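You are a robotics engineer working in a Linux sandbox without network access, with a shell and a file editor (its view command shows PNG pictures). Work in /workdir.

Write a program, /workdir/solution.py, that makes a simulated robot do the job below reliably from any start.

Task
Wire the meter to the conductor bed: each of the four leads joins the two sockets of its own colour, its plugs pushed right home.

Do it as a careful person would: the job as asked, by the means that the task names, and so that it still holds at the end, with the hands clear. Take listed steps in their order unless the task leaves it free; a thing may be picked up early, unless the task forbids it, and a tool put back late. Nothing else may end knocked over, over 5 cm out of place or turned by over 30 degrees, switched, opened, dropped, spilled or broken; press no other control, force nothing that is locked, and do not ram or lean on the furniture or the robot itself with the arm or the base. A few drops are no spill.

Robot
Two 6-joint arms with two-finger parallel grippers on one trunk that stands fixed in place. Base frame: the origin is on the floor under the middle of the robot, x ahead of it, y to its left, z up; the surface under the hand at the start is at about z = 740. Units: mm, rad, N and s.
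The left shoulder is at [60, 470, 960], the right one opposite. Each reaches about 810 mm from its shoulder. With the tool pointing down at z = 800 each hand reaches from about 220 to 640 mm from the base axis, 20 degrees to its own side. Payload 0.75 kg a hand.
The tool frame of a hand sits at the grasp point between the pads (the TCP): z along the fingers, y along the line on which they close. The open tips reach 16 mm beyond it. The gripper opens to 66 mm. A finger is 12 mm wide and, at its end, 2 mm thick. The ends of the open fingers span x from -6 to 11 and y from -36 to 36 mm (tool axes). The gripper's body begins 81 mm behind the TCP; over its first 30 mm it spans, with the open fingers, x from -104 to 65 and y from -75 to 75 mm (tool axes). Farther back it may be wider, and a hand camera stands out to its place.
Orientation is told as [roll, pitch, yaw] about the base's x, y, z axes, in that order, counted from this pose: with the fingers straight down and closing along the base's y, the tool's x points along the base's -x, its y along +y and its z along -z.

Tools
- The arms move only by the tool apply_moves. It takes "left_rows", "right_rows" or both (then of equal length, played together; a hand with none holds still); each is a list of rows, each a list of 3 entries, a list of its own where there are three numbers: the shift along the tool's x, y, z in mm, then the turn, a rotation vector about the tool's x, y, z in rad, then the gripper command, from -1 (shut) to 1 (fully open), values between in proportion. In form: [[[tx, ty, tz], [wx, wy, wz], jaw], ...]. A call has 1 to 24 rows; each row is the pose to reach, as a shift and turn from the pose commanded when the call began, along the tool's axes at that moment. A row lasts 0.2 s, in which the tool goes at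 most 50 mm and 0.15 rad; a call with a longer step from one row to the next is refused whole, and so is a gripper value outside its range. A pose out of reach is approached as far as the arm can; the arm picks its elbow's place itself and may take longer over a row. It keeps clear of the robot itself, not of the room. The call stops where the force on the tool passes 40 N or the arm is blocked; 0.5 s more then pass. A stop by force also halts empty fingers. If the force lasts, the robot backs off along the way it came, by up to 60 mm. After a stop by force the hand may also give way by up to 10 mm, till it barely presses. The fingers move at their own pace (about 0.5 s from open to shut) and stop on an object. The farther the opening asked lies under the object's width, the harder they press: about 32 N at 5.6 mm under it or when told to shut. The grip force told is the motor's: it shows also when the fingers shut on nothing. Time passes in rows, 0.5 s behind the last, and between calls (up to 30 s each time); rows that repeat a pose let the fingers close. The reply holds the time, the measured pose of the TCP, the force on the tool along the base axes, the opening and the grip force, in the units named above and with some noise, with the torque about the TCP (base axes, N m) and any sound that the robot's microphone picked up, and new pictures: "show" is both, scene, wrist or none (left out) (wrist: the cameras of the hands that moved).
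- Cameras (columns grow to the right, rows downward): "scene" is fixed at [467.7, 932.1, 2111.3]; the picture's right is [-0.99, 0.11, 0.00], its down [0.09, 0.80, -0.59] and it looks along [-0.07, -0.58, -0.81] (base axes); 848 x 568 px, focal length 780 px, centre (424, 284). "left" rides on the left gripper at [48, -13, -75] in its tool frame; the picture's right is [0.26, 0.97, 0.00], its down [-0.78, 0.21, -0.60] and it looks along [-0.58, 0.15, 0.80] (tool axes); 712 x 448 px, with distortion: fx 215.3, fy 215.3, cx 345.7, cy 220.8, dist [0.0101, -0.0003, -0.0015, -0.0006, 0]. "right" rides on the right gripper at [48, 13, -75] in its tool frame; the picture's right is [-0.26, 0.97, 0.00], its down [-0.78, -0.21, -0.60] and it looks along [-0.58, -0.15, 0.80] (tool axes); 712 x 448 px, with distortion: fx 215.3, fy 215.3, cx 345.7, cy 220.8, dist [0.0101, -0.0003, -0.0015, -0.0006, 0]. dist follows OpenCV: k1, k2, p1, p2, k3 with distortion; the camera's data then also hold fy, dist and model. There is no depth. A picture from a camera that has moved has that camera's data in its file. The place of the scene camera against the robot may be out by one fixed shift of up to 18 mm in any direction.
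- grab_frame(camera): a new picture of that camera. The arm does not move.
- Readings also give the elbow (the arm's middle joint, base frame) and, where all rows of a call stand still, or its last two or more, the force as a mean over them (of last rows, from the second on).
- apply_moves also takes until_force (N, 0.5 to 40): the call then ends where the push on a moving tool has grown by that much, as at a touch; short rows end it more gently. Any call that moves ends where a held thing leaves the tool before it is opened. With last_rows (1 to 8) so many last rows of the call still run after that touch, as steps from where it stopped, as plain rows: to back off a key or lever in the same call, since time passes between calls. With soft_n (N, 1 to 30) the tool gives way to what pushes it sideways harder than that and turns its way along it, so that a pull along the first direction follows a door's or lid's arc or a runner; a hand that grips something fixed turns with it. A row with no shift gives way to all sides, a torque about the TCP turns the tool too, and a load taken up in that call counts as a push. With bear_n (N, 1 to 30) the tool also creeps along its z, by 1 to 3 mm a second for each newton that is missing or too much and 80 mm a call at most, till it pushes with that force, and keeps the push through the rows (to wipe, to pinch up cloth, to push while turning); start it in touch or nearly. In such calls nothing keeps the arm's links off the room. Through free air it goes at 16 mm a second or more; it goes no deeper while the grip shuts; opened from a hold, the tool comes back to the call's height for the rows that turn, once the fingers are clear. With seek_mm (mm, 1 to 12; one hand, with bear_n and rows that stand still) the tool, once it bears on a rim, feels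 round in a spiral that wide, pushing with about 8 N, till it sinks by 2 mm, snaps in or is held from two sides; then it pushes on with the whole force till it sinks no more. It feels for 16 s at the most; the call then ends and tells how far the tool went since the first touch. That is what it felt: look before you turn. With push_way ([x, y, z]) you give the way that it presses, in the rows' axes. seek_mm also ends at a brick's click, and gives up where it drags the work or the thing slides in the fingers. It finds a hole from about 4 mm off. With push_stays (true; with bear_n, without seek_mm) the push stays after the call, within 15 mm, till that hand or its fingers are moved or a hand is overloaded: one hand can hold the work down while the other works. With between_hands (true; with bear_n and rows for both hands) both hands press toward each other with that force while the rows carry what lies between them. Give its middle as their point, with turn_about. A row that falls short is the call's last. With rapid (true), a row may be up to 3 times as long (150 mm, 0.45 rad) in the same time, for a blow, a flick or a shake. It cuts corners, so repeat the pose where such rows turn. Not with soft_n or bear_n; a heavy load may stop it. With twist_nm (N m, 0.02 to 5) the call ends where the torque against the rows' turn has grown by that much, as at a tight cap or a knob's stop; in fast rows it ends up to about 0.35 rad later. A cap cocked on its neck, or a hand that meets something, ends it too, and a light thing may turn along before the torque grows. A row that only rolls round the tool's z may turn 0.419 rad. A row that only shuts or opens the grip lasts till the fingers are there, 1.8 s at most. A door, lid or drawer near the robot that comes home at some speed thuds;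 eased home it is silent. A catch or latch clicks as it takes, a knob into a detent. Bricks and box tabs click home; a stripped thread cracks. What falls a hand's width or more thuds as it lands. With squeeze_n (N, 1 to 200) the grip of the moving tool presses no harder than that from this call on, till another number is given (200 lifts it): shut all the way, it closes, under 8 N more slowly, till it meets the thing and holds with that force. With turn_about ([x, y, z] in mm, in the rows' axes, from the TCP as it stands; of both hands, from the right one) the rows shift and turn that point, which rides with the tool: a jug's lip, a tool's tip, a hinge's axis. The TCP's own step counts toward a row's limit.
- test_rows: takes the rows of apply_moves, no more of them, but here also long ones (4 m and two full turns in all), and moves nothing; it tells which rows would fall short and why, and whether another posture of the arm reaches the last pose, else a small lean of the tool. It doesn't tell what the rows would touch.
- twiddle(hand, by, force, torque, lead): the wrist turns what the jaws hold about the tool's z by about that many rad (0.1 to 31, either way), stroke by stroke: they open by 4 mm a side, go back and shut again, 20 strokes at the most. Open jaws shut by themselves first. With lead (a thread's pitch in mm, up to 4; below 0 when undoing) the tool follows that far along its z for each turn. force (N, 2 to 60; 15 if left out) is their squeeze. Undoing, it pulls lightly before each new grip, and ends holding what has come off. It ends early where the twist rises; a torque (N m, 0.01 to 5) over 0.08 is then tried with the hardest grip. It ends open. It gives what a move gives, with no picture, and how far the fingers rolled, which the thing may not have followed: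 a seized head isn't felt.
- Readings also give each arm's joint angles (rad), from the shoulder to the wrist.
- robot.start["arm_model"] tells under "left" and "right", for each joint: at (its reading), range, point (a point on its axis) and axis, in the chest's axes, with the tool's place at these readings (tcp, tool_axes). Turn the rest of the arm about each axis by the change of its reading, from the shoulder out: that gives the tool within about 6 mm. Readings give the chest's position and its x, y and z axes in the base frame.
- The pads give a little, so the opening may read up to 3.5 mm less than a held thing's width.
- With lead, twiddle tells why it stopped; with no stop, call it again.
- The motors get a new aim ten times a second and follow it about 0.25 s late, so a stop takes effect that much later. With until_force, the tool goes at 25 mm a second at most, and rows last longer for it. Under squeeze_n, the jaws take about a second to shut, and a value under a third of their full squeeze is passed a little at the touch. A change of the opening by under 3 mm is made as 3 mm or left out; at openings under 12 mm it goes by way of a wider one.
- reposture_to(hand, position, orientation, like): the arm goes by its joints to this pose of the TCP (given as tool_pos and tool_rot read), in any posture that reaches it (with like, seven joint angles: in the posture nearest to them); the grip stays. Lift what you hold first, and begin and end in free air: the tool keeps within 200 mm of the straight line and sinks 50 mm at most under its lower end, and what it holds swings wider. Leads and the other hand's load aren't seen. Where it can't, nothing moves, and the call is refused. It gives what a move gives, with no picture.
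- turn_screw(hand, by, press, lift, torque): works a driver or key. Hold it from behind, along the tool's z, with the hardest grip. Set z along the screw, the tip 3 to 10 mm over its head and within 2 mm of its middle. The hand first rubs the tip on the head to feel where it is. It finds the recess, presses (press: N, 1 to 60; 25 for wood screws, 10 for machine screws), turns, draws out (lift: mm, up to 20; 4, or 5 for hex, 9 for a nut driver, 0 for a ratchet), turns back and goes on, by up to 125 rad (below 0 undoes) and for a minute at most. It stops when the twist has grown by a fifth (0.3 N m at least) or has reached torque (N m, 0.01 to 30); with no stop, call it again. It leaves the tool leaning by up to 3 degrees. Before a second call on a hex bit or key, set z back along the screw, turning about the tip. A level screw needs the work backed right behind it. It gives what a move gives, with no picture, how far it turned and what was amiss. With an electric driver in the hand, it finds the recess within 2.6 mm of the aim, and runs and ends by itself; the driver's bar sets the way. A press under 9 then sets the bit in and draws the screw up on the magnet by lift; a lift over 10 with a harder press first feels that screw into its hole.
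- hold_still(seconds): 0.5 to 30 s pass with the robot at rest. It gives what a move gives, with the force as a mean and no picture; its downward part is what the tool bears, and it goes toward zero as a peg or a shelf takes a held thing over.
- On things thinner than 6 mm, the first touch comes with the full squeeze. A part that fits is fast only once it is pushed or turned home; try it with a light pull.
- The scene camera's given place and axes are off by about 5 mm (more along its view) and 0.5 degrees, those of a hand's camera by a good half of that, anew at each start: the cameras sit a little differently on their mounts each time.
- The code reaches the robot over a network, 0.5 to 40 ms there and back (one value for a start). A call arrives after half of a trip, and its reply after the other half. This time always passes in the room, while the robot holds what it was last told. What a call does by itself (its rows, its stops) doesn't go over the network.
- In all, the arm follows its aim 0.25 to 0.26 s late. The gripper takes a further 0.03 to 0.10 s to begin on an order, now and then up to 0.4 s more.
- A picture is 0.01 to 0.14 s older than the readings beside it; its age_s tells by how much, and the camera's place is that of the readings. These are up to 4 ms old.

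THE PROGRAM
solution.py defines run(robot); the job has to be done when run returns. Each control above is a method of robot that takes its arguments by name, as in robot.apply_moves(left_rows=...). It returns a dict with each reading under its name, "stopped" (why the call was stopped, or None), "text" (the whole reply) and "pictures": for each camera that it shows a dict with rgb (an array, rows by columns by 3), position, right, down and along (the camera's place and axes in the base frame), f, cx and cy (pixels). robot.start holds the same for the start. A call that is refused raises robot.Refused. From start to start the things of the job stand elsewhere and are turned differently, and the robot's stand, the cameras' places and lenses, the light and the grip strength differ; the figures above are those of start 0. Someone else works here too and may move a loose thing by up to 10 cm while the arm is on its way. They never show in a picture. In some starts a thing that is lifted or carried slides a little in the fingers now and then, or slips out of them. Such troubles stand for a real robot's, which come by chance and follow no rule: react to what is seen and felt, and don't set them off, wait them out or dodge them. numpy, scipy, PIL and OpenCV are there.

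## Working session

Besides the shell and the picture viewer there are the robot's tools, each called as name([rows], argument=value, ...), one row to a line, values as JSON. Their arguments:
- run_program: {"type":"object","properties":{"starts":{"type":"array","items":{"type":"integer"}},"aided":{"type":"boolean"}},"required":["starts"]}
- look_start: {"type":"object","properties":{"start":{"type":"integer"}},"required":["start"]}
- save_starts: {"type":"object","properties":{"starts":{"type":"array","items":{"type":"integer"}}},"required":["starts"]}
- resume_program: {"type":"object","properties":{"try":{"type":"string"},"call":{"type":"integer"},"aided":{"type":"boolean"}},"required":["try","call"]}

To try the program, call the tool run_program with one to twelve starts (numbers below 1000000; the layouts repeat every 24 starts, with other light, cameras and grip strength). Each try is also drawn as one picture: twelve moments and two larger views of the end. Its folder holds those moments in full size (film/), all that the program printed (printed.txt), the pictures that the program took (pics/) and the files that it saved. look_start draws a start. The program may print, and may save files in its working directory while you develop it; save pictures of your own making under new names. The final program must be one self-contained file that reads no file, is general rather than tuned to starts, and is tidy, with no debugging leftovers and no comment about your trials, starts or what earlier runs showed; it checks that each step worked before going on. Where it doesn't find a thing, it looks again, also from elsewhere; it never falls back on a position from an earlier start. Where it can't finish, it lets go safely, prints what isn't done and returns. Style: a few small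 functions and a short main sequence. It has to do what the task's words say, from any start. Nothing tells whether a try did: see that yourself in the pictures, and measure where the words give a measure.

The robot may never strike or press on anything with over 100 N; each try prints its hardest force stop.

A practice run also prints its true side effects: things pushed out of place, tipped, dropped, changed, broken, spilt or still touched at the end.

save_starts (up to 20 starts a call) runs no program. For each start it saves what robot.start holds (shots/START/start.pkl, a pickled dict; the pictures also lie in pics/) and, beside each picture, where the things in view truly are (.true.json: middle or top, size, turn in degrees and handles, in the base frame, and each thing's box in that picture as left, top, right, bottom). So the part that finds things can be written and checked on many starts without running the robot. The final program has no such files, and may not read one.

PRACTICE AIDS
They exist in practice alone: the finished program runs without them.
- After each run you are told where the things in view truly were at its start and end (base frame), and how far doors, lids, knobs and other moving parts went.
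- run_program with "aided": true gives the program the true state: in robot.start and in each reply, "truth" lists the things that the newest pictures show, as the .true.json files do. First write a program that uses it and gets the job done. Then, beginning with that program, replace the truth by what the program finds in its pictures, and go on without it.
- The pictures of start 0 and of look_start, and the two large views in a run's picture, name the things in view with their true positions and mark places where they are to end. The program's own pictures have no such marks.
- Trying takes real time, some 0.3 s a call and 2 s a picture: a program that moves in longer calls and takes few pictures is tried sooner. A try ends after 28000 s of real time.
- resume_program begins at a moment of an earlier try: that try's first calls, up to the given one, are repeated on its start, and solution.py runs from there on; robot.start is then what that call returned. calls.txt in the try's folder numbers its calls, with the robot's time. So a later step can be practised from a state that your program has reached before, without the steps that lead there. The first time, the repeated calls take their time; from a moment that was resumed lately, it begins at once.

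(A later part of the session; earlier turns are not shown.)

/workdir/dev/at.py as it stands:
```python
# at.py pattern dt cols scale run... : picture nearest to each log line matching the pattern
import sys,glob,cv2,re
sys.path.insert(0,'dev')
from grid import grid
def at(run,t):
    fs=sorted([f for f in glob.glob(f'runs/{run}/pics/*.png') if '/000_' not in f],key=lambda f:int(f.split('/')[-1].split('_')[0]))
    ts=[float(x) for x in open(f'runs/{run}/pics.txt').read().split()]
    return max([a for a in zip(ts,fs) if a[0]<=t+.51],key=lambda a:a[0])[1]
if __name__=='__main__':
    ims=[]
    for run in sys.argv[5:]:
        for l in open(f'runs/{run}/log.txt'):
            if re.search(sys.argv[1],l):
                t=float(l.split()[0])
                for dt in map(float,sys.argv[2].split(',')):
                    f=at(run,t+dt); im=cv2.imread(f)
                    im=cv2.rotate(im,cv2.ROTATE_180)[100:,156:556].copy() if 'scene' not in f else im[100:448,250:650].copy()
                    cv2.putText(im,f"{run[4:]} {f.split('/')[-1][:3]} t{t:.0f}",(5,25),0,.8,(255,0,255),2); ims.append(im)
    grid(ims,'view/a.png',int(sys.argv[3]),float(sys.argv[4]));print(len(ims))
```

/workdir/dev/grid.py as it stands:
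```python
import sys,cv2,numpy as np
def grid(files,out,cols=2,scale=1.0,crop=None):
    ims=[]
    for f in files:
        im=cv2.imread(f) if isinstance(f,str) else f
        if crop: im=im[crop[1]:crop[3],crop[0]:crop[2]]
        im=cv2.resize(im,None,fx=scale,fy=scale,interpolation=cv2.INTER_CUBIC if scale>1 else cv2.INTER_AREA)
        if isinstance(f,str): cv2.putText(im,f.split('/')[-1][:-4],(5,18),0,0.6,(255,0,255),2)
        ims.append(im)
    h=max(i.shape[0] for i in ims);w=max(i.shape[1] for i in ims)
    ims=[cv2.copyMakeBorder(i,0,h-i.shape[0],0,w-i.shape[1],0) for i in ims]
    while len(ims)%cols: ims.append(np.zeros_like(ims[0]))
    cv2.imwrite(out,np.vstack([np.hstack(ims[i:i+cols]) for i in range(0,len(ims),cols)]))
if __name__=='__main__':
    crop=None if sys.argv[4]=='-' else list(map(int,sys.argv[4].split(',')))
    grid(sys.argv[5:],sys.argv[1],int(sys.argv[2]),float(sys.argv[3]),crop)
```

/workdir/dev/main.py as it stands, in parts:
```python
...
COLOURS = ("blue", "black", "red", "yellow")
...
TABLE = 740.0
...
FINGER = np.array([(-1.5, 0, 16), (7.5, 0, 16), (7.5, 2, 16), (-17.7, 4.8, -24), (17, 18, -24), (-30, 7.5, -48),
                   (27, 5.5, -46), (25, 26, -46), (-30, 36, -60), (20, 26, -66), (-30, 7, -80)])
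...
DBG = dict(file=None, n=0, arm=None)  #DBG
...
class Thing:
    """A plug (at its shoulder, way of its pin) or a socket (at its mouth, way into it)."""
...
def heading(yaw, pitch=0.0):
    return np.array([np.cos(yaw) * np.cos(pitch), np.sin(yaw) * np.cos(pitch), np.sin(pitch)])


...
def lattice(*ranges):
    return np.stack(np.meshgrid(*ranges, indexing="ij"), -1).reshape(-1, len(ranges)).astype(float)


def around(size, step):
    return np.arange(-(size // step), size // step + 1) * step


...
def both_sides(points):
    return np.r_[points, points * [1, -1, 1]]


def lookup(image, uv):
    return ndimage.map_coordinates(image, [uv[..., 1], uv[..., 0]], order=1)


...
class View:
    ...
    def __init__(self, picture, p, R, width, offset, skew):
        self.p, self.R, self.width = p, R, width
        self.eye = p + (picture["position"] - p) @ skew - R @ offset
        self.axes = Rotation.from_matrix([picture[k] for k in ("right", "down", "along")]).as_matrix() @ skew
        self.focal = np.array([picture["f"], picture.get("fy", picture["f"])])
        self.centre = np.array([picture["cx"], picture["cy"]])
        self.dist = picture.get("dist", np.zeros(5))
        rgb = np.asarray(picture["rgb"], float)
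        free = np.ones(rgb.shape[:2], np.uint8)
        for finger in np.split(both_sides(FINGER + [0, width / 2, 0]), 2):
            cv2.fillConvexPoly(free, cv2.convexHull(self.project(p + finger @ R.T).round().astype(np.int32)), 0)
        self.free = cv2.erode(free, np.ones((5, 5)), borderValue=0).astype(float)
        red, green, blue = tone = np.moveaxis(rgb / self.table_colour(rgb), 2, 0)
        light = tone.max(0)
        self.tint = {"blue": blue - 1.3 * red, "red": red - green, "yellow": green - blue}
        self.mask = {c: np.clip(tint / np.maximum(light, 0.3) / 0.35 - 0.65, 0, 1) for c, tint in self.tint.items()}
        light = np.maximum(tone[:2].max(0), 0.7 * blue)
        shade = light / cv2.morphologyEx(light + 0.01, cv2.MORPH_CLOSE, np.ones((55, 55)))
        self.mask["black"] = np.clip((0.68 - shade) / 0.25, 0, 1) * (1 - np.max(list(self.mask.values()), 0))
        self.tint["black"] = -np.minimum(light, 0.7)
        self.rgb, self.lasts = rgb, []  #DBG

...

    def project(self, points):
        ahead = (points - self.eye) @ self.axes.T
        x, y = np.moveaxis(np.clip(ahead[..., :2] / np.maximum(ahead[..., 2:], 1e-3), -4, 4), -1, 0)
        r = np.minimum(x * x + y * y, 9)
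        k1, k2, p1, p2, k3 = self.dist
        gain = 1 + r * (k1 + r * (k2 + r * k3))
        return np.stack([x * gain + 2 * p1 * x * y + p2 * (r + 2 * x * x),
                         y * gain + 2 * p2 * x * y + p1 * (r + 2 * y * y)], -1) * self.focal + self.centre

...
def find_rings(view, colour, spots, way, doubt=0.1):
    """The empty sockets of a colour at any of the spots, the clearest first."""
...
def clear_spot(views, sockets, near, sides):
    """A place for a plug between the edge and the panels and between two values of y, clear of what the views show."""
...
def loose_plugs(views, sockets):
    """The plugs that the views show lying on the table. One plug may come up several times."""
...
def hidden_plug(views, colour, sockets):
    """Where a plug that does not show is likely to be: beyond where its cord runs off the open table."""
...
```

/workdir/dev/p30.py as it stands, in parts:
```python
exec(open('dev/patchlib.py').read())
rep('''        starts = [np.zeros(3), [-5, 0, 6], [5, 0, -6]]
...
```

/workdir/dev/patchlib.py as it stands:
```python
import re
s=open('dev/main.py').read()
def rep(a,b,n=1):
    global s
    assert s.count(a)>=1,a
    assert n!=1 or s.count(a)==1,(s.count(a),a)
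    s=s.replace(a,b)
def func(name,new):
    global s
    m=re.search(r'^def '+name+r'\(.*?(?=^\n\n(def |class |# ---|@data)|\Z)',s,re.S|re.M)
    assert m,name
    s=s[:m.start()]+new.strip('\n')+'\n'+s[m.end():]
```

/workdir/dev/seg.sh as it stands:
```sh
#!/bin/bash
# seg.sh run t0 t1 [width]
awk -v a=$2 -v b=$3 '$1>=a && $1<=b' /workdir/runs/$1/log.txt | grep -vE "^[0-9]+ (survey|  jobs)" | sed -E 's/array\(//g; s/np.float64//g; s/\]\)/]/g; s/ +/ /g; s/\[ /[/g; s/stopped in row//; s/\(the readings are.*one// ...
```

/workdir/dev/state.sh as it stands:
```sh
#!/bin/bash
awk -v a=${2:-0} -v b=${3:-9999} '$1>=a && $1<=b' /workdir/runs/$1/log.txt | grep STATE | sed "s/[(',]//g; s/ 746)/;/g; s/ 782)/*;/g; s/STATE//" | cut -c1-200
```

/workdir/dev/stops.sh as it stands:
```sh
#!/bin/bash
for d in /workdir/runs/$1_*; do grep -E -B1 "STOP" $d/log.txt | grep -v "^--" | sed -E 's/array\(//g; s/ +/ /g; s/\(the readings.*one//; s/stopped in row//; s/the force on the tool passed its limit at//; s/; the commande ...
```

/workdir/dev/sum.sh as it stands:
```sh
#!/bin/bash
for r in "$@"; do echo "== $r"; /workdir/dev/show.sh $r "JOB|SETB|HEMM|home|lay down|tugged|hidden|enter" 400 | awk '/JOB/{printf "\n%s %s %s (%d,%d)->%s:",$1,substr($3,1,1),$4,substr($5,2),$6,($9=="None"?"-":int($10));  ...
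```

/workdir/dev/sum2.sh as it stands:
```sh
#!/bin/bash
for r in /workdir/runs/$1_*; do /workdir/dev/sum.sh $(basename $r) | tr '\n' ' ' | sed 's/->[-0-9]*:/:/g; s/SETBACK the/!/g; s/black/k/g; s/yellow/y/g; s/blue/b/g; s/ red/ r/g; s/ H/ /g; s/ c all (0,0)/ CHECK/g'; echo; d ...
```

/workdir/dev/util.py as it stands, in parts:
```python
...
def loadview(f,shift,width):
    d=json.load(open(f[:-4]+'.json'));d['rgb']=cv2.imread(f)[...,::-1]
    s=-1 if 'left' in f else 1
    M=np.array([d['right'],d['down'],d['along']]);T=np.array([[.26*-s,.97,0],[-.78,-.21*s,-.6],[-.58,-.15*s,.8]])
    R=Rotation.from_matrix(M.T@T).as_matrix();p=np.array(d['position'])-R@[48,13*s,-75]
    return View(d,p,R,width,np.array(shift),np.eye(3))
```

```bash
cd /workdir && for r in 51 58; do tail -22 runs/028_start$r/printed.txt | cut -c1-200; tail -4 runs/028_start$r/log.txt | cut -c1-200; ls runs/028_start$r; done; dev/sum2.sh 028 | grep -E "start(50|53|57|62|72)"
```

```text
602 survey []
602   jobs [(102, 'r', 'yellow', array([ 506., -250.]), None)]
602   jobs [(102, 'r', 'yellow', array([ 506., -250.]), None)]
602 JOB right yellow [ 505.55 -250.43  746.2 ] -> None
calls.txt
film
film.png
log.txt
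pics
pics.txt
printed.txt
solution.py
truth.txt
624 SETBACK the move was stopped
640 STATE [('blu', 517, -25, 782), ('blu', 517, -230, 782), ('red', 517, 330, 782), ('red', 517, 75, 782), ('bla', 517, -75, 782), ('bla', 517, -330, 782), ('yel', 203, -23, 746), ('yel', 517, 25, 782
640 survey []
640   jobs []
calls.txt
film
film.png
log.txt
pics
pics.txt
printed.txt
solution.py
truth.txt
== 028_start50  56 l r (240,14): e F T 144 r k (420,-86): e e T 224 l r (294,-2): e T 284 r k (345,-166): e e T F F 402 l b (455,21): EM ! move was stopped; 444 r y (249,-97): e T 500 r y (431,-162): lay 533 l y (343,34): e T 585 r b (468,26): EM tug 653 l b (519,95): EM tug 694 l b (304,15): e F 747 r b (505,-19): EM SETBACK no piece of the cord can be gripped; 774 r b (296,-33): e T 826 l b (522,-36): EM tug 866 l b (391,-12): e F 910 l b (486,10): EM ! fingers missed the cord; 940 r b (485,25): lay 974 r b (374,-60): e F F T 1053 CHECK: F F F F F F F F F F F 
== 028_start53  57 l r (267,-2): e T 122 l r (345,65): e T 177 r k (438,-158): lay 224 r k (314,-98): e T 273 r k (393,-171): e e T 344 r y (439,-48): e T 394 l y (482,22): ! move was stopped; 427 l b (519,166): lay 460 r y (486,4): EM tug 496 r b (396,25): ! move was stopped; 525 l y (488,14): EM tug 568 r b (431,27): lay 603 r y (521,24): EM tug 643 l y (307,-97): e T 697 r b (434,-75): e e T 764 l b (515,144): lay 798 l b (378,16): lay 824 r b (386,0): EM tug 887 r b (410,-11): ! move was stopped; 922 l b (409,-21): EM tug 952 r b (384,-27): ! plug is not where it was seen; 999 r b (344,-80): ! plug is not where it was seen; 1064 l b (344,-79): lay 1142 r b (356,-62): EM tug 1184 CHECK: F F F F F F F 1325 r b (396,-96): e T 1367 CHECK: F F F F F F F F 
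== 028_start57  58 l r (249,69): e F T 134 l r (294,83): e T 187 r k (460,9): lay 231 l b (490,110): EM SETBACK no piece of the cord can be gripped; 266 r k (425,-31): e T 315 r k (332,54): e T 374 r y (239,-69): lay 409 r y (292,-68): e F F F F 513 r y (432,-205): lay 546 l y (425,65): e T 612 l b (455,144): ! thing was lost from sight; 638 l b (486,104): EM SETBACK no piece of the cord can be gripped; 665 l b (444,140): ! thing was lost from sight; 690 l b (486,104): EM SETBACK no piece of the cord can be gripped; 707 l b (444,139): EM SETBACK no piece of the cord can be gripped; 724 l b (486,104): EM SETBACK no piece of the cord can be gripped; 752 l b (444,140): ! thing was lost from sight; 805 l b (516,70): ! plug is not where it was seen; 865 l b (516,71): ! plug is not where it was seen; 926 l b (488,178): ! thing was lost from sight; 994 l b (488,177): ! thing was lost from sight; 1061 l b (516,70): EM ! thing was lost from sight; 1120 l b (487,177): EM tug 1163 l b (290,182): e F T 1247 CHECK: F F F F F F F F F 1420 l b (520,76): EM tug 1462 r b (317,64): e T 1510 CHECK: F F F F F F F F F F 
== 028_start62  69 l r (287,55): e T 125 l r (353,96): e T 178 r k (325,-39): e F T 257 r k (387,-54): e F T 331 r b (482,-73): lay 366 r b (441,-65): lay 398 r b (335,-48): e F T 464 r y (458,-280): ! move was stopped; 491 r y (458,-280): e T 549 r y (363,-262): ! plug is not where it was seen; 574 r y (364,-262): ! plug is not where it was seen; 599 r y (363,-262): EM ! fingers missed the cord; hidden b [201.68 -51.3 746.2 ] [-0.87 -0.5 -; hidden y [516.02 -320.2 746.2 ] [0.97 -0.2; 664 r b (141,-86): EM ! place is out of reach; 716 r b (328,-182): e T 768 r y (583,-338): EM tug hidden y [198.18 -208.3 746.2 ] [-0.87 0.5; 836 r y (137,-173): EM tug 887 r y (206,-206): ! move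 was stopped; 928 r y (206,-206): ! thing was lost from sight; 960 r y (206,-206): EM tug 1003 l y (293,-53): e T 1061 CHECK: F F F F F F F F 
== 028_start72  55 l r (233,62): lay 100 r k (473,-219): e F T 174 l r (293,73): e T 235 l r (308,13): e T 283 l b (466,19): e T 341 r y (258,-72): e T 395 r k (421,-157): e T F F F 508 r b (406,-51): EM ! move was stopped; 546 r b (441,-17): EM tug 584 r b (336,-39): e F T 654 l y (359,96): ! plug is not where it was seen; 689 l y (311,-67): e T 745 CHECK: F F F F F F F F 
```

```bash
cd /workdir && for r in 51 58; do wc runs/028_start$r/printed.txt; tail -3 runs/028_start$r/calls.txt | cut -c1-200; ls -la --time-style=full-iso runs/028_start$r | cut -c24-; ls runs/028_start$r/pics | tail -2; done; ls -la --time-style=full-iso runs/028_start*/log.txt | cut -c24-; df -h /workdir /tmp; free -m
```

```text
0 0 0 runs/028_start51/printed.txt
290 600.0 s apply_moves
291 602.4 s apply_moves
292 607.8 s apply_moves

ent    4096 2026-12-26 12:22:20.894244275 +0000 .
ent    4096 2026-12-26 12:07:22.322206375 +0000 ..
ent    6856 1970-01-01 00:00:00.000000000 +0000 calls.txt
ent    4096 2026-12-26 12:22:20.782244271 +0000 film
ent 1328435 1970-01-01 00:00:00.000000000 +0000 film.png
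ent   25176 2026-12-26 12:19:12.466236328 +0000 log.txt
ent   12288 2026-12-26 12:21:17.670241609 +0000 pics
ent     640 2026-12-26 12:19:17.906236557 +0000 pics.txt
ent       0 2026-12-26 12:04:56.951545469 +0000 printed.txt
ent   61833 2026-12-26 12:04:56.573566459 +0000 solution.py
ent  248076 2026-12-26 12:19:17.910236557 +0000 truth.txt
334_right.json
334_right.png
0 0 0 runs/028_start58/printed.txt
305 665.1 s apply_moves
306 667.4 s apply_moves
307 670.1 s apply_moves

ent    4096 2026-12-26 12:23:19.178246734 +0000 .
ent    4096 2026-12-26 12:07:22.322206375 +0000 ..
ent    7217 1970-01-01 00:00:00.000000000 +0000 calls.txt
ent    4096 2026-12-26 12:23:19.022246727 +0000 film
ent 1180399 1970-01-01 00:00:00.000000000 +0000 film.png
ent   26375 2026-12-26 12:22:00.762243426 +0000 log.txt
ent   12288 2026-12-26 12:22:31.942244741 +0000 pics
ent     736 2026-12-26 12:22:31.966244742 +0000 pics.txt
ent       0 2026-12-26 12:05:46.882418952 +0000 printed.txt
ent   61833 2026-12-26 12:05:46.543663300 +0000 solution.py
ent  263786 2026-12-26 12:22:31.966244742 +0000 truth.txt
352_right.json
352_right.png
t 28228 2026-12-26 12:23:56.594248312 +0000 runs/028_start49/log.txt
t 49278 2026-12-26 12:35:22.290277233 +0000 runs/028_start50/log.txt
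t 25176 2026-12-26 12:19:12.466236328 +0000 runs/028_start51/log.txt
t 29176 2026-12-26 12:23:39.686247599 +0000 runs/028_start52/log.txt
t 56581 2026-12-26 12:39:36.742287966 +0000 runs/028_start53/log.txt
t 31869 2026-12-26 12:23:07.602246245 +0000 runs/028_start54/log.txt
t 58334 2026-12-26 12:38:59.750286405 +0000 runs/028_start57/log.txt
t 26375 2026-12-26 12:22:00.762243426 +0000 runs/028_start58/log.txt
t 34344 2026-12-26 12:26:16.498254213 +0000 runs/028_start59/log.txt
t 41668 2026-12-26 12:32:27.754269872 +0000 runs/028_start62/log.txt
t 36579 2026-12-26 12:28:15.066259214 +0000 runs/028_start67/log.txt
t 34512 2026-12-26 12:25:41.650252743 +0000 runs/028_start72/log.txt
Filesystem      Size  Used Avail Use% Mounted on
/dev/vda        252G  7.5G   74G  10% /
/dev/vda        252G  7.5G   74G  10% /
               total        used        free      shared  buff/cache   available
Mem:            3984         386        3555          13         280        3597
Swap:              0           0           0
```

```bash
cd /workdir && cat > dev/t32.py <<'EOF'
import sys,resource,time,tracemalloc,glob
exec(open(sys.argv[1]).read()); exec(open('dev/util.py').read())
from at import at
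rss=lambda:resource.getrusage(resource.RUSAGE_SELF).ru_maxrss//1024
print('base',rss())
log=lambda *a:print(*a) if a[0]=='survey' else None
socks=[Thing(c,np.array([525.,y,782]),heading(0)) for c,y in (('black',-330),('blue',-230),('black',-75),('blue',-25),('yellow',25),('red',75),('yellow',230),('red',330))]
fs=sorted(glob.glob('runs/028_start51/pics/*t.png'))[-11:-1]
tracemalloc.start()
def T(n,f):
    tracemalloc.reset_peak();t=time.time();c0=tracemalloc.get_traced_memory()[0];r=f();c,p=tracemalloc.get_traced_memory();print(n,'kept',(c-c0)>>20,'peak',(p-c0)>>20,'rss',rss(),round(time.time()-t,1),'s');return r
views=T('views',lambda:[loadview(f,np.zeros(3),0) for f in fs])
T('plugs',lambda:loose_plugs(views[-3:],socks))
T('hidden',lambda:hidden_plug(views,'black',socks))
T('spot',lambda:clear_spot(views,socks,np.array([400,0,746.]),(-10,150)))
T('rings',lambda:[list(find_rings(views[0],c,lattice((450, 490, 530, 570), around(540, 2), np.arange(TABLE + 10, TABLE + 80, 2)),heading(0))) for c in COLOURS])
EOF
python3 dev/t32.py dev/main.py 2>&1 | cut -c1-600; grep -n "\.mask\|\.free" dev/main.py
```

```text
base 95
views kept 292 peak 312 rss 414 0.8 s
survey [('red', array([594., 397.]), -5, array([0.91, 0.81, 0.5 , 1.23])), ('black', array([ 567., -397.]), 1, array([0.89, 0.79, 0.42, 1.22])), ('red', array([562., 373.]), -1, array([0.96, 0.95, 0.45, 1.28])), ('red', array([566., 110.]), -3, array([0.87, 0.89, 0.5 , 1.18])), ('yellow', array([569.,  56.]), 0, array([0.81, 0.81, 0.26, 1.05]))]
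plugs kept 0 peak 53 rss 461 8.4 s
hidden kept 0 peak 9 rss 461 3.4 s
spot kept 0 peak 20 rss 461 0.6 s
rings kept 0 peak 36 rss 461 1.7 s
142:        self.free = cv2.erode(free, np.ones((5, 5)), borderValue=0).astype(float)
146:        self.mask = {c: np.clip(tint / np.maximum(light, 0.3) / 0.35 - 0.65, 0, 1) for c, tint in self.tint.items()}
149:        self.mask["black"] = np.clip((0.68 - shade) / 0.25, 0, 1) * (1 - np.max(list(self.mask.values()), 0))
155:        uv = uv[lookup(self.free, uv) > 0.5].astype(int)
156:        seen = rgb[uv[:, 1], uv[:, 0]] if len(uv) > 20 else rgb[self.free > 0]
170:        return lookup((self.mask[colour] - 0.5) * self.free, self.project(points))
198:        seen = (np.minimum(lookup(view.free, found), lookup(view.free, uv)) > 0.9) | (not masked)
```

```bash
cd /workdir && cat > dev/p31.py <<'EOF'
exec(open('dev/patchlib.py').read())
rep('''    return ndimage.map_coordinates(image, [uv[..., 1], uv[..., 0]], order=1)''','''    return ndimage.map_coordinates(image, [uv[..., 1], uv[..., 0]], float, order=1)''')
a=s.index('        rgb = np.asarray(picture["rgb"], float)\n'); b=s.index('    def project(self, points):')
s=s[:a]+'''        self.rgb = np.asarray(picture["rgb"])
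        free = np.ones(self.rgb.shape[:2], np.uint8)
        for finger in np.split(both_sides(FINGER + [0, width / 2, 0]), 2):
            cv2.fillConvexPoly(free, cv2.convexHull(self.project(p + finger @ R.T).round().astype(np.int32)), 0)
        self.free = cv2.erode(free, np.ones((5, 5)), borderValue=0)
        self.white = self.table_colour()
        self.mask = {colour: np.int8((200 * mask - 100) * self.free) for colour, mask in self.masks().items()}
        self.lasts = []  #DBG

    def table_colour(self):
        uv = self.project(lattice(np.arange(230, 500, 4), around(500, 4), [TABLE]))
        uv = uv[lookup(self.free, uv) > 0.5].astype(int)
        seen = self.rgb[uv[:, 1], uv[:, 0]] if len(uv) > 20 else self.rgb[self.free > 0]
        return np.median(seen[seen.sum(1) >= 0.75 * np.percentile(seen.sum(1), 95)], 0) + 1e-3

    def tones(self):
        """Red, green and blue against the table's colour."""
        return np.array([self.rgb[..., k] / white for k, white in enumerate(self.white)], np.float32)

    def tint(self, colour):
        """An image that is high where the colour is."""
        red, green, blue = self.tones()
        if colour == "black":
            return -np.minimum(np.max([red, green, 0.7 * blue], 0), 0.7)
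        return {"blue": blue - 1.3 * red, "red": red - green, "yellow": green - blue}[colour]

    def masks(self):
        red, green, blue = tones = self.tones()
        scale = 0.35 * np.maximum(tones.max(0), 0.3)
        masks = {colour: np.clip(self.tint(colour) / scale - 0.65, 0, 1) for colour in COLOURS if colour != "black"}
        light = np.max([red, green, 0.7 * blue], 0)
        shade = light / cv2.morphologyEx(light + 0.01, cv2.MORPH_CLOSE, np.ones((55, 55)))
        return masks | {"black": np.clip((0.68 - shade) / 0.25, 0, 1) * (1 - np.max(list(masks.values()), 0))}

'''+s[b:]
rep('''lookup((self.mask[colour] - 0.5) * self.free, self.project(points))''','''lookup(self.mask[colour], self.project(points)) / 200''')
s=re.sub(r'\.tint\[([^\]]+)\]',r'.tint(\1)',s)
open('dev/main.py','w').write(s)
EOF
python3 dev/p31.py && grep -n "tint(" dev/main.py | cut -c1-140; python3 dev/t32.py dev/main.py 2>&1 | cut -c1-600
```

```text
157:    def tint(self, colour):
167:        masks = {colour: np.clip(self.tint(colour) / scale - 0.65, 0, 1) for colour in COLOURS if colour != "black"}
293:    tint = view.tint(colour)
355:        x, quality = fit(view, view.tint(colour), lambda x: ring_outline(x[:3], heading(*x[3:5]), x[5]),
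379:    fits = [fit(view, view.tint(colour), lambda x: plug_outline(view.eye, *seen_pose(x)), start,
400:        x, quality = max((fit(view, view.tint(socket.colour), outline, [*x[:3], *angles(socket.way), gap],
588:        fits = [fit(view, view.tint("black"), lambda x: finger_outline(view, x), start, [10, 10, 10],
base 95
views kept 24 peak 41 rss 142 0.4 s
survey [('red', array([594., 397.]), -5, array([0.91, 0.81, 0.5 , 1.23])), ('black', array([ 567., -397.]), 1, array([0.89, 0.79, 0.42, 1.22])), ('red', array([562., 373.]), -1, array([0.96, 0.95, 0.42, 1.28])), ('red', array([566., 110.]), -3, array([0.87, 0.89, 0.5 , 1.18])), ('yellow', array([569.,  56.]), 0, array([0.81, 0.81, 0.26, 1.05]))]
plugs kept 0 peak 50 rss 178 7.9 s
hidden kept 0 peak 6 rss 178 2.3 s
spot kept 0 peak 18 rss 178 0.6 s
rings kept 0 peak 34 rss 178 1.6 s
```

```bash
cd /workdir && dev/state.sh 028_start57 180 1520 | cut -c1-130 | awk 'NR%2==1'; python3 dev/at.py "piece [0-9]+ \[\]|again [0-9]+ \[\]" 0 5 0.8 028_start57
```

```text
187  [blu 450 162; blu 492 128; red 517 330*; red 517 75*; bla 414 -16; bla 460 12; yel 237 -67; yel 291 -69;]
266  [blu 450 162; blu 492 128; red 517 330*; red 517 75*; bla 421 -10; bla 342 34; yel 237 -67; yel 291 -69;]
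374  [blu 450 162; blu 492 128; red 517 330*; red 517 75*; bla 517 -75*; bla 517 -330*; yel 237 -67; yel 291 -68;]
513  [blu 450 162; blu 492 128; red 517 330*; red 517 75*; bla 517 -75*; bla 517 -330*; yel 425 -152 747) yel 511 25 781)]
612  [blu 450 162; blu 492 128; red 517 330*; red 517 75*; bla 517 -75*; bla 517 -330*; yel 517 230*; yel 511 25 781)]
665  [blu 450 162; blu 492 128; red 517 330*; red 517 75*; bla 517 -75*; bla 517 -330*; yel 517 230*; yel 511 25 781)]
707  [blu 450 162; blu 492 128; red 517 330*; red 517 75*; bla 517 -75*; bla 517 -330*; yel 517 230*; yel 511 25 781)]
752  [blu 450 162; blu 492 128; red 517 330*; red 517 75*; bla 517 -75*; bla 517 -330*; yel 517 230*; yel 511 25 781)]
837  [blu 450 162; blu 492 128; red 517 330*; red 517 75*; bla 517 -75*; bla 517 -330*; yel 517 230*; yel 511 25 781)]
966  [blu 450 162; blu 492 128; red 517 330*; red 517 75*; bla 517 -75*; bla 517 -330*; yel 517 230*; yel 511 25 781)]
1093  [blu 450 162; blu 492 128; red 517 330*; red 517 75*; bla 517 -75*; bla 517 -330*; yel 517 230*; yel 511 25 781)]
1247  [blu 517 -25*; blu 513 101; red 517 330*; red 517 75*; bla 517 -75*; yel 517 230*; yel 511 25 781)]
1510  [blu 517 -25*; blu 517 -230*; red 517 330*; red 517 75*; bla 517 -75*; bla 517 -330*; yel 517 230*; yel 511 25*;]
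25
```

View /workdir/view/a.png

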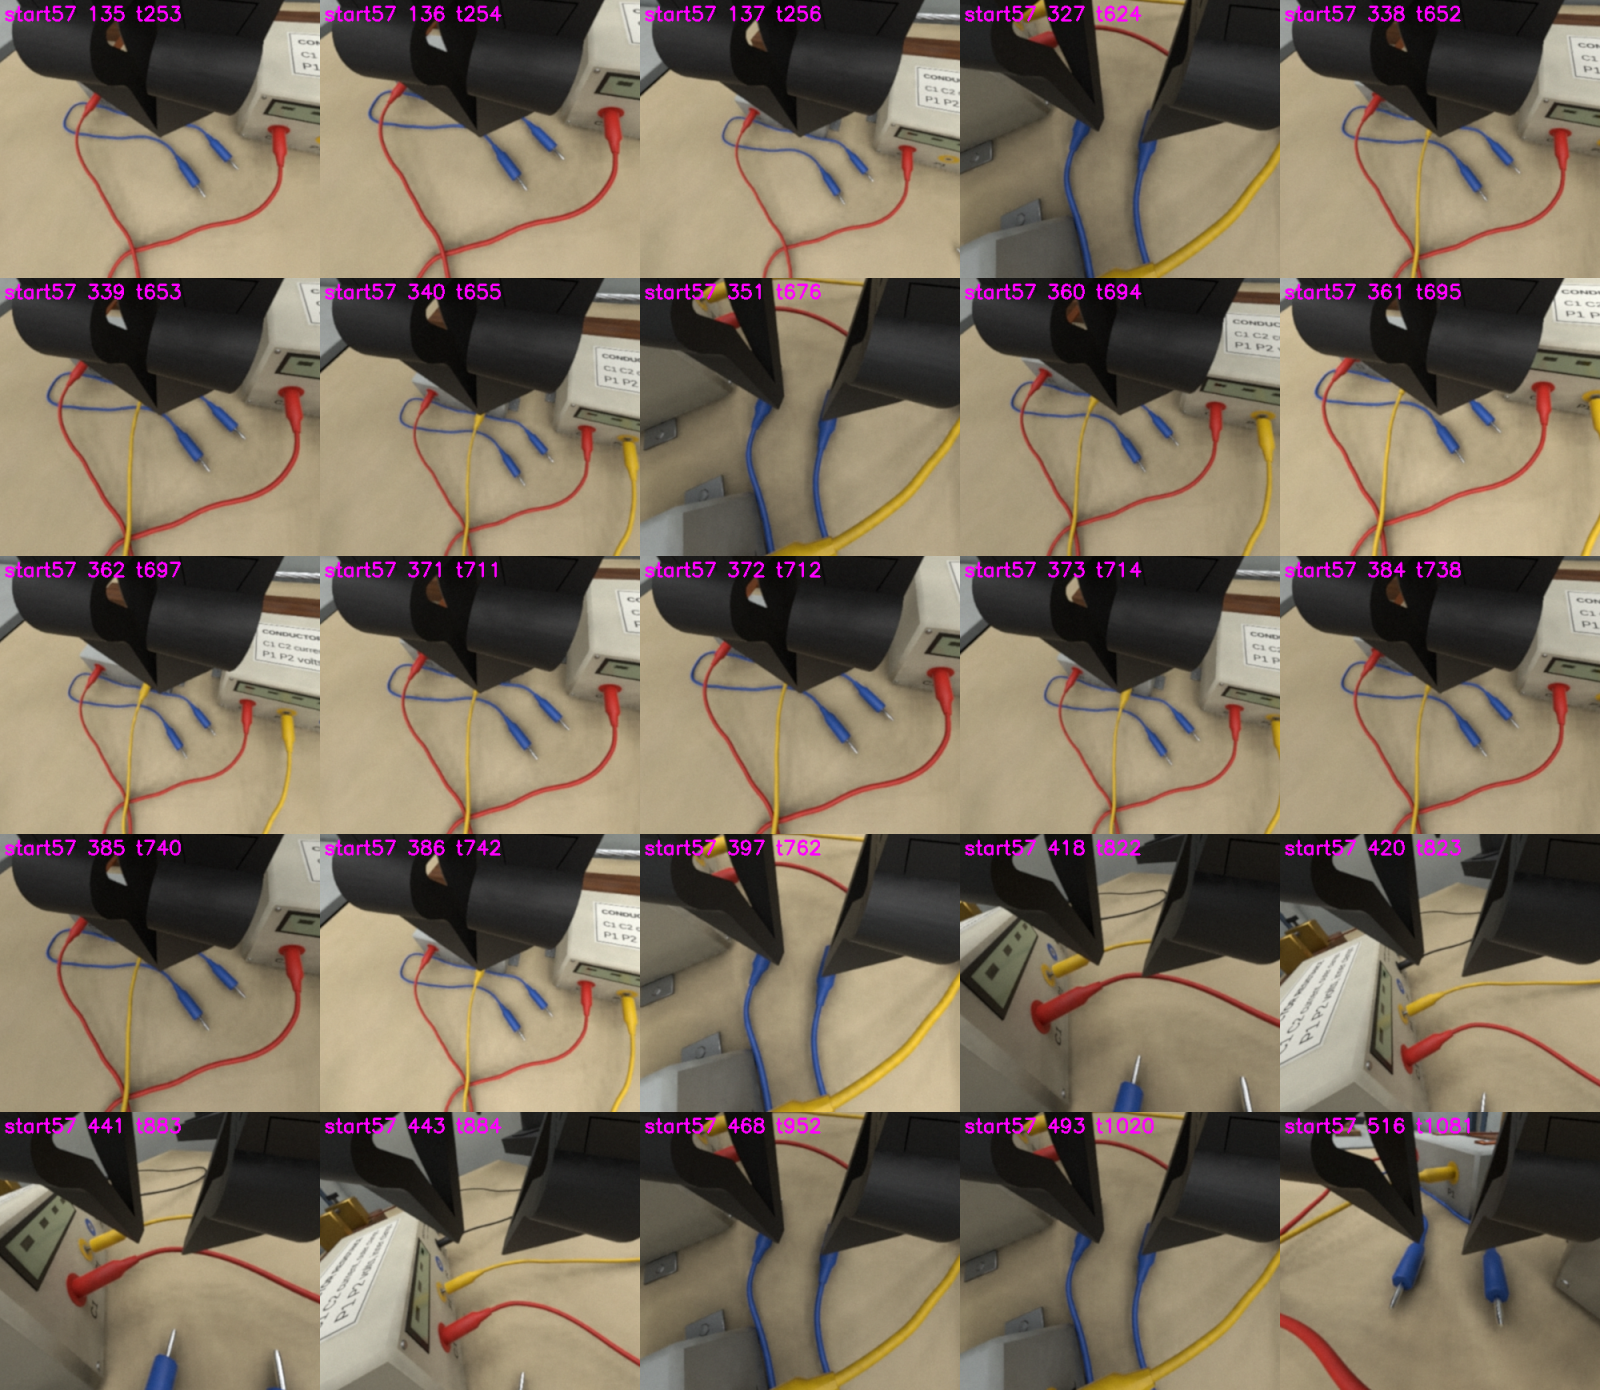

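```bash
cd /workdir && dev/seg.sh 028_start57 612 665 200 | grep -v STATE; dev/seg.sh 028_start57 1120 1165 200 | grep -v STATE; echo; awk '$1>=420 && $1<=513 || $1>1247' runs/028_start57/log.txt | grep -E "\[5[01][0-9].0, 2[3-6].0|STOP" | sed -E 's/array\(//g; s/ +/ /g; s/\(the readings.*one//; s/stopped in row//; s/the force on the tool passed its limit at//' | cut -c1-190
```

```text
612 JOB left blue [455.65 144.39 746.2 ] -> [527.32 -17.66 788.2 ]
621 again 60 [([505.23, 122.55, 761.24], -127, [1. , 1. , 0. , 1.38]), ([462.78, 157.18, 757.26], -127, [1. , 1. , 0. , 1.36])] ([450.0, 162.0, 746.0], 90, -13.0)
621 grip 70.0 [-8. 10.] room 17 0.0
624 again 24 [] ([450.0, 162.0, 746.0], 90, -13.0)
624 SETBACK the thing was lost from sight
638 JOB left blue [486.5 104.86 746.2 ] -> [527.32 -17.66 788.2 ]
645 again 60 [([492.71, 128.53, 746.3 ], -127, [1. , 1. , 0. , 1.36]), ([450.14, 161.71, 743.83], -128, [1. , 0.95, 0.06, 1.31])] ([492.0, 128.0, 746.0], 90, 132.0)
645 grip 131.14 [8. 30.] room -9 0.0
645 HEMMED
652 piece 8 []
653 piece 6 []
655 piece 4 []
655 SETBACK no piece of the cord can be gripped
665 JOB left blue [444.99 140.76 746.2 ] -> [527.32 -17.66 788.2 ]
1120 JOB left blue [487.63 177.5 746.2 ] -> [527.32 -17.66 788.2 ]
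1120 HEMMED
1136 piece 6 [(134, [468.97, 167.33, 746.2 ], [0.61, 0.79, 0. ], [0.54, 0. ], (0.38))]
1141 again 24 [([466.64, 187.86, 746.2 ], 45, [0.53, 0.29]), ([442.6 , 163.82, 746.2 ], -135, [0.53, 0.29])] ([450.0, 162.0, 746.0], 90, -13.0)
1142 again 24 [([478.97, 211.33, 746.2 ], 53, [0.87, 0. ]), ([458.27, 184.36, 746.2 ], -128, [0.87, 0. ]), ([472.97, 203.33, 746.2 ], 53, [0.8, 0. ]), ([452.27, 176.36, 746.2 ], -128, [0.8, 0. ])] ([4
1144 down 2.5 [-0.46 0.1 -1.94] [-5.9, 4.9, 2.9]
1145 down 5.5 [0.54 -0.2 -2.74] [-1.8, -0.4, 7.7]
1147 shut [2.34 -1.5 -3.64] 12.2 10.3
1147 tug [487.63 177.5 746.2 ] [454.66 179.3 757.64] 34.93 [308.73 229.78 830. ] [308.73 229.78 765.64]
1154 tugged 12.2 ([307.0, 208.0, 754.0], 92, 16.0)
1163 JOB left blue [290.54 182.57 746.2 ] -> [527.32 -17.66 788.2 ]

440 enter [ 0. -0.5] [1.23 0.06 0.23] [3.38 0.29 0.66] [5.68 0.45 0.61] [8.09 0.56 1.23] [-24.1, -10.6, 0.5] ([510.0, 24.0, 783.0], 88, -83.0)
444 press 22 0 [498.9 19.3 791.7] [-18.1, -0.6, 2.3] None ([512.0, 24.0, 783.0], 88, -83.0)
445 STOP  5 (right hand):  40 N  [499. 19. 791.6]
447 home False ([512.0, 25.0, 782.0], 91, -92.0)
450 inspect right yellow [524.09 23.55 781.5 ] seated [517.46 23.32 782.39 0.01 0.01 6.82 1. 0.97] ring None ([512.0, 25.0, 782.0], 91, -92.0)
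460 inspect left yellow [524.27 23.39 782.47] seated [519.93 27.92 781.7 -0.03 -0. 7.13 0.98 0.93] ring None ([512.0, 25.0, 782.0], 91, -92.0)
468 STOP  16 (left hand):  40 N  [500.5 32.4 791.2]
471 home False ([511.0, 25.0, 782.0], 91, -93.0)
473 inspect left yellow [527.06 27.68 781.7 ] seated [519. 28.6 782.04 -0.03 -0. 8.39 1. 0.93] ring None ([511.0, 25.0, 782.0], 91, -93.0)
482 press 22 0 [501.2 33.2 791.7] [-24.3, 5.9, 2.3] None ([511.0, 24.0, 781.0], 92, -95.0)
486 STOP  17 (left hand):  40 N  [502.3 33. 792.9]
488 home False ([511.0, 25.0, 781.0], 91, -95.0)
491 inspect left yellow [527.38 28.36 782.04] seated [518.96 28.36 781.89 -0.02 0.01 7.93 1. 0.89] ring None ([511.0, 25.0, 781.0], 91, -95.0)
499 press 22 0 [499.9 32.9 791.1] [-13.3, -5.0, 2.6] None ([511.0, 24.0, 782.0], 91, -108.0)
501 STOP  5 (left hand):  40 N  [499.2 32.8 791.6]
503 home False ([511.0, 25.0, 781.0], 91, -125.0)
506 inspect left yellow [526.89 28.18 781.94] seated [518.4 28.23 781.95 -0.02 0. 8.66 1. 0.93] ring None ([511.0, 25.0, 781.0], 91, -125.0)
1309 inspect left yellow [527.06 28.08 781.95] seated [518.59 28.88 782.37 -0.02 0. 8.96 1. 0.9 ] ring None ([511.0, 25.0, 781.0], 91, -136.0)
1318 press 22 0 [501.3 33.5 790.8] [-23.1, 4.3, 1.1] None ([512.0, 24.0, 782.0], 91, 105.0)
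1322 press 25 0 [502.8 33.2 791.3] [-24.3, 4.9, 4.2] None ([513.0, 24.0, 782.0], 91, 98.0)
1325 STOP  15 (left hand):  40 N  [502.3 32.9 791.9]
1327 home False ([512.0, 25.0, 782.0], 91, 94.0)
1330 inspect left yellow [527.55 28.69 782.4 ] seated [519.53 29.03 783.42 -0.02 -0. 7.05 0.98 0.94] ring None ([512.0, 25.0, 782.0], 91, 94.0)
1337 STOP  10 (left hand):  40 N  [499.5 32.3 790.2]
1339 home False ([512.0, 25.0, 782.0], 91, 95.0)
1342 inspect left yellow [526.58 28.87 783.4 ] seated [519.09 28.6 783.6 -0.03 0. 6.53 1. 0.93] ring None ([512.0, 25.0, 782.0], 91, 95.0)
1350 press 22 0 [499.6 32.9 791.2] [-33.5, 17.0, 1.5] None ([511.0, 24.0, 782.0], 91, 102.0)
1351 STOP  4 (left hand):  40 N  [499.3 32.7 791.8]
1354 home False ([511.0, 25.0, 782.0], 91, 96.0)
1356 inspect left yellow [525.62 28.43 783.62] seated [518.57 29.06 783.11 -0.02 -0. 8.08 1. 0.93] ring None ([511.0, 25.0, 782.0], 91, 96.0)
1583 inspect left yellow [526.64 28.87 783.07] seated [518.56 29.22 783.14 -0.02 0. 8.78 0.98 0.92] ring None ([511.0, 25.0, 782.0], 91, 96.0)
1591 press 22 0 [500.3 32.8 791.5] [-16.0, -3.7, 4.0] None ([511.0, 24.0, 782.0], 91, 99.0)
1592 STOP  5 (left hand):  40 N  [499.6 32.5 792. ]
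1595 home False ([511.0, 25.0, 782.0], 91, 95.0)
1597 inspect left yellow [527.34 29.03 783.17] seated [518.79 29.03 782.94 -0.03 -0. 8.01 1. 0.91] ring None ([511.0, 25.0, 782.0], 91, 95.0)
1606 press 22 0 [498.7 32.9 790.3] [-13.4, -4.1, 2.9] None ([512.0, 24.0, 782.0], 91, 99.0)
1608 STOP  9 (left hand):  40 N  [498.2 32.7 790.5]
1610 home False ([512.0, 25.0, 782.0], 91, 95.0)
1613 inspect left yellow [526.8 28.8 782.91] seated [519.26 28.99 783.45 -0.03 -0. 7.55 0.98 0.93] ring None ([512.0, 25.0, 782.0], 91, 95.0)
1622 press 22 0 [498.9 32.6 789.5] [-25.1, 7.3, 4.2] None ([512.0, 24.0, 782.0], 92, 105.0)
1623 STOP  5 (left hand):  40 N  [498.1 32.3 790.2]
1625 home False ([511.0, 25.0, 782.0], 91, 96.0)
1628 inspect left yellow [526.82 28.78 783.44] seated [519.23 29.21 783.06 -0.03 0. 7.79 1. 0.94] ring None ([511.0, 25.0, 782.0], 91, 96.0)
```

```bash
cd /workdir; cat dev/t29.py
```

```text
import glob,re,sys,numpy as np,collections
C=collections.Counter()
for f in sorted(glob.glob(f'runs/{sys.argv[1]}_*/log.txt')):
    seq=[];job='';ent=''
    for l in open(f):
        w=l.split()
        if 'JOB' in l: job=w[2][0]+' '+w[3]
        if '  enter' in l: c=eval(l[l.rindex('(['):]);seq=[];ent=f"in {c[0][0]:.0f} y{c[0][1]:.0f} t{c[1]}"
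        if '  press' in l: c=eval(l[l.rindex('(['):]);seq.append(f"{w[2]}/{w[3]}:{c[0][0]-500:.0f}t{c[1]}")
        if 'STOP' in l: seq.append('STOP')
        if '  home' in l:
            c=eval(l[l.rindex('(['):]);C[(ent!='',len(seq),w[2])]+=1
            if w[2]=='False' or len(seq)>3 or not ent or c[0][0]%50<16: print(f[5:-8],w[0],job if ent else 'check',ent,*seq,'=>',w[2],c[0][0])
            seq=[];ent=''
print(sorted(C.items()))
```

```bash
cd /workdir && cat dev/e5.py | head -50; awk '$2>=458 && $2<=472' runs/028_start57/calls.txt; cat > dev/t33.py <<'EOF'
# per lever: how many press sequences on a plug that is not yet home ended with it home
import glob,re,sys,numpy as np,collections
C=collections.defaultdict(list)
for f in sorted(sum([glob.glob(f'runs/{r}_*/log.txt') for r in sys.argv[1:]],[])):
    side=None;x0=None
    for l in open(f):
        w=l.split()
        if ' JOB ' in l and w[2]!='check': side=w[2]
        if w[1]=='inspect':
            side=w[2]
        if w[1] in('inspect','enter') and l.rstrip().endswith(')') and '([' in l:
            try: c=eval(l[l.rindex('(['):]);x0=c[0][0];kind=w[1]
            except Exception: x0=None
        if w[1]=='home' and x0 and x0%50<15:
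            c=eval(l[l.rindex('(['):])[0]
            if c[2]>775: C[(kind,round(abs(c[1]-(470 if side=='left' else -470))/50)*50)].append(c[0]%50>=16)
for k in sorted(C): print(k,len(C[k]),round(np.mean(C[k]),2))
EOF
python3 dev/t33.py 025 026 027 028
```

```text
def resume(robot,side,jaw=0):
    st=pickle.load(open('/workdir/shots/0/start.pkl','rb'))
    for k in('arm_model','chest position'): robot.start.setdefault(k,st[k])
    arms = left, right = Arm(robot, "left"), Arm(robot, "right")
    left.other, right.other = right, left
    left.offset,right.offset=np.array([-0.12,0.22,0.03]),np.array([-0.66,-0.4,4.42])
    a=left if side=='left' else right;a.other.parked=True;a.jaw=jaw;a.aim=a.q-a.lag(a.q);a.note(robot.start);return a
def run(robot):
    side='left' if robot.start['left_tool_pos'][0]>440 else 'right'
    arm=resume(robot,side);y=arm.p[1]
    socket=Thing('blue',np.array([522,-23.,784]),heading(0)) if side=='left' else Thing('black',np.array([519,-63.,788]),heading(0)) if y>-100 else Thing('blue',np.array([520,-218.,787]),heading(0))
    arm.send([arm.aim],"wrist");held=held_plug(arm.view(),socket.colour);R=arm.R
    def tip(): return arm.p + arm.R @ (held.at + PIN * held.way) - socket.at
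    def st(n): log('   ',n,tip(),arm.reply[side+'_force'],arm.reply[side+'_grasp_force'],{k:v for k,v in arm.reply.items() if 'sound' in k or 'hear' in k},truth(arm,socket.colour,socket.at))
    def press(f):
        J = arm.pose(arm.q)[2]
        motion = np.linalg.solve(J, np.r_[socket.way*np.sign(f), 0, 0, 0])
        aim = arm.q - arm.lag(arm.q, np.clip(2000 * motion, -1, 1)) + GIVE * (J[:3].T @ socket.way*f)
        arm.send(list(np.linspace(arm.aim, aim, 4)[1:]) + [aim] * 2,'wrist' if f in(12,20,28) else 'none');st(f)
    for s,h in((0,-2),(0,-2),(0,-2),(0,-2)):
        log('==',s,h)
        arm.go(pin_at(held,socket,R,30),R,6)
        held = sight(arm, held, socket, R, 20, (0, 4, -4))
        arm.go(pin_at(held, socket, R, 5, s, h), R, 5);st('near')
        arm.go(pin_at(held, socket, R, -1, s, h), R, 3);st('touch')
        press(6);press(12)
        if tip()[0]>4:
            try:
                for f in(16,18,20,22,24,26,28,31,34): press(f)
            except Setback: st('stop')
            arm.relax();st('relax')
        arm.relax();st('relax')
    log(arm.reply['text'],list(arm.reply))
208 460.2 s apply_moves
209 461.6 s apply_moves
210 463.4 s apply_moves
211 464.7 s apply_moves
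212 468.3 s apply_moves
213 469.2 s apply_moves
214 470.6 s apply_moves
('enter', 50) 2 1.0
('enter', 100) 14 0.5
('enter', 150) 66 0.52
('enter', 200) 28 0.68
('enter', 250) 64 0.75
('enter', 300) 16 0.88
('enter', 350) 18 0.78
('enter', 400) 80 0.91
('enter', 450) 36 0.86
('enter', 500) 58 0.64
('inspect', 100) 7 1.0
('inspect', 150) 31 0.97
('inspect', 200) 7 1.0
('inspect', 250) 17 1.0
('inspect', 300) 2 1.0
('inspect', 350) 4 1.0
('inspect', 400) 10 0.9
('inspect', 450) 34 0.53
('inspect', 500) 11 0.64
```

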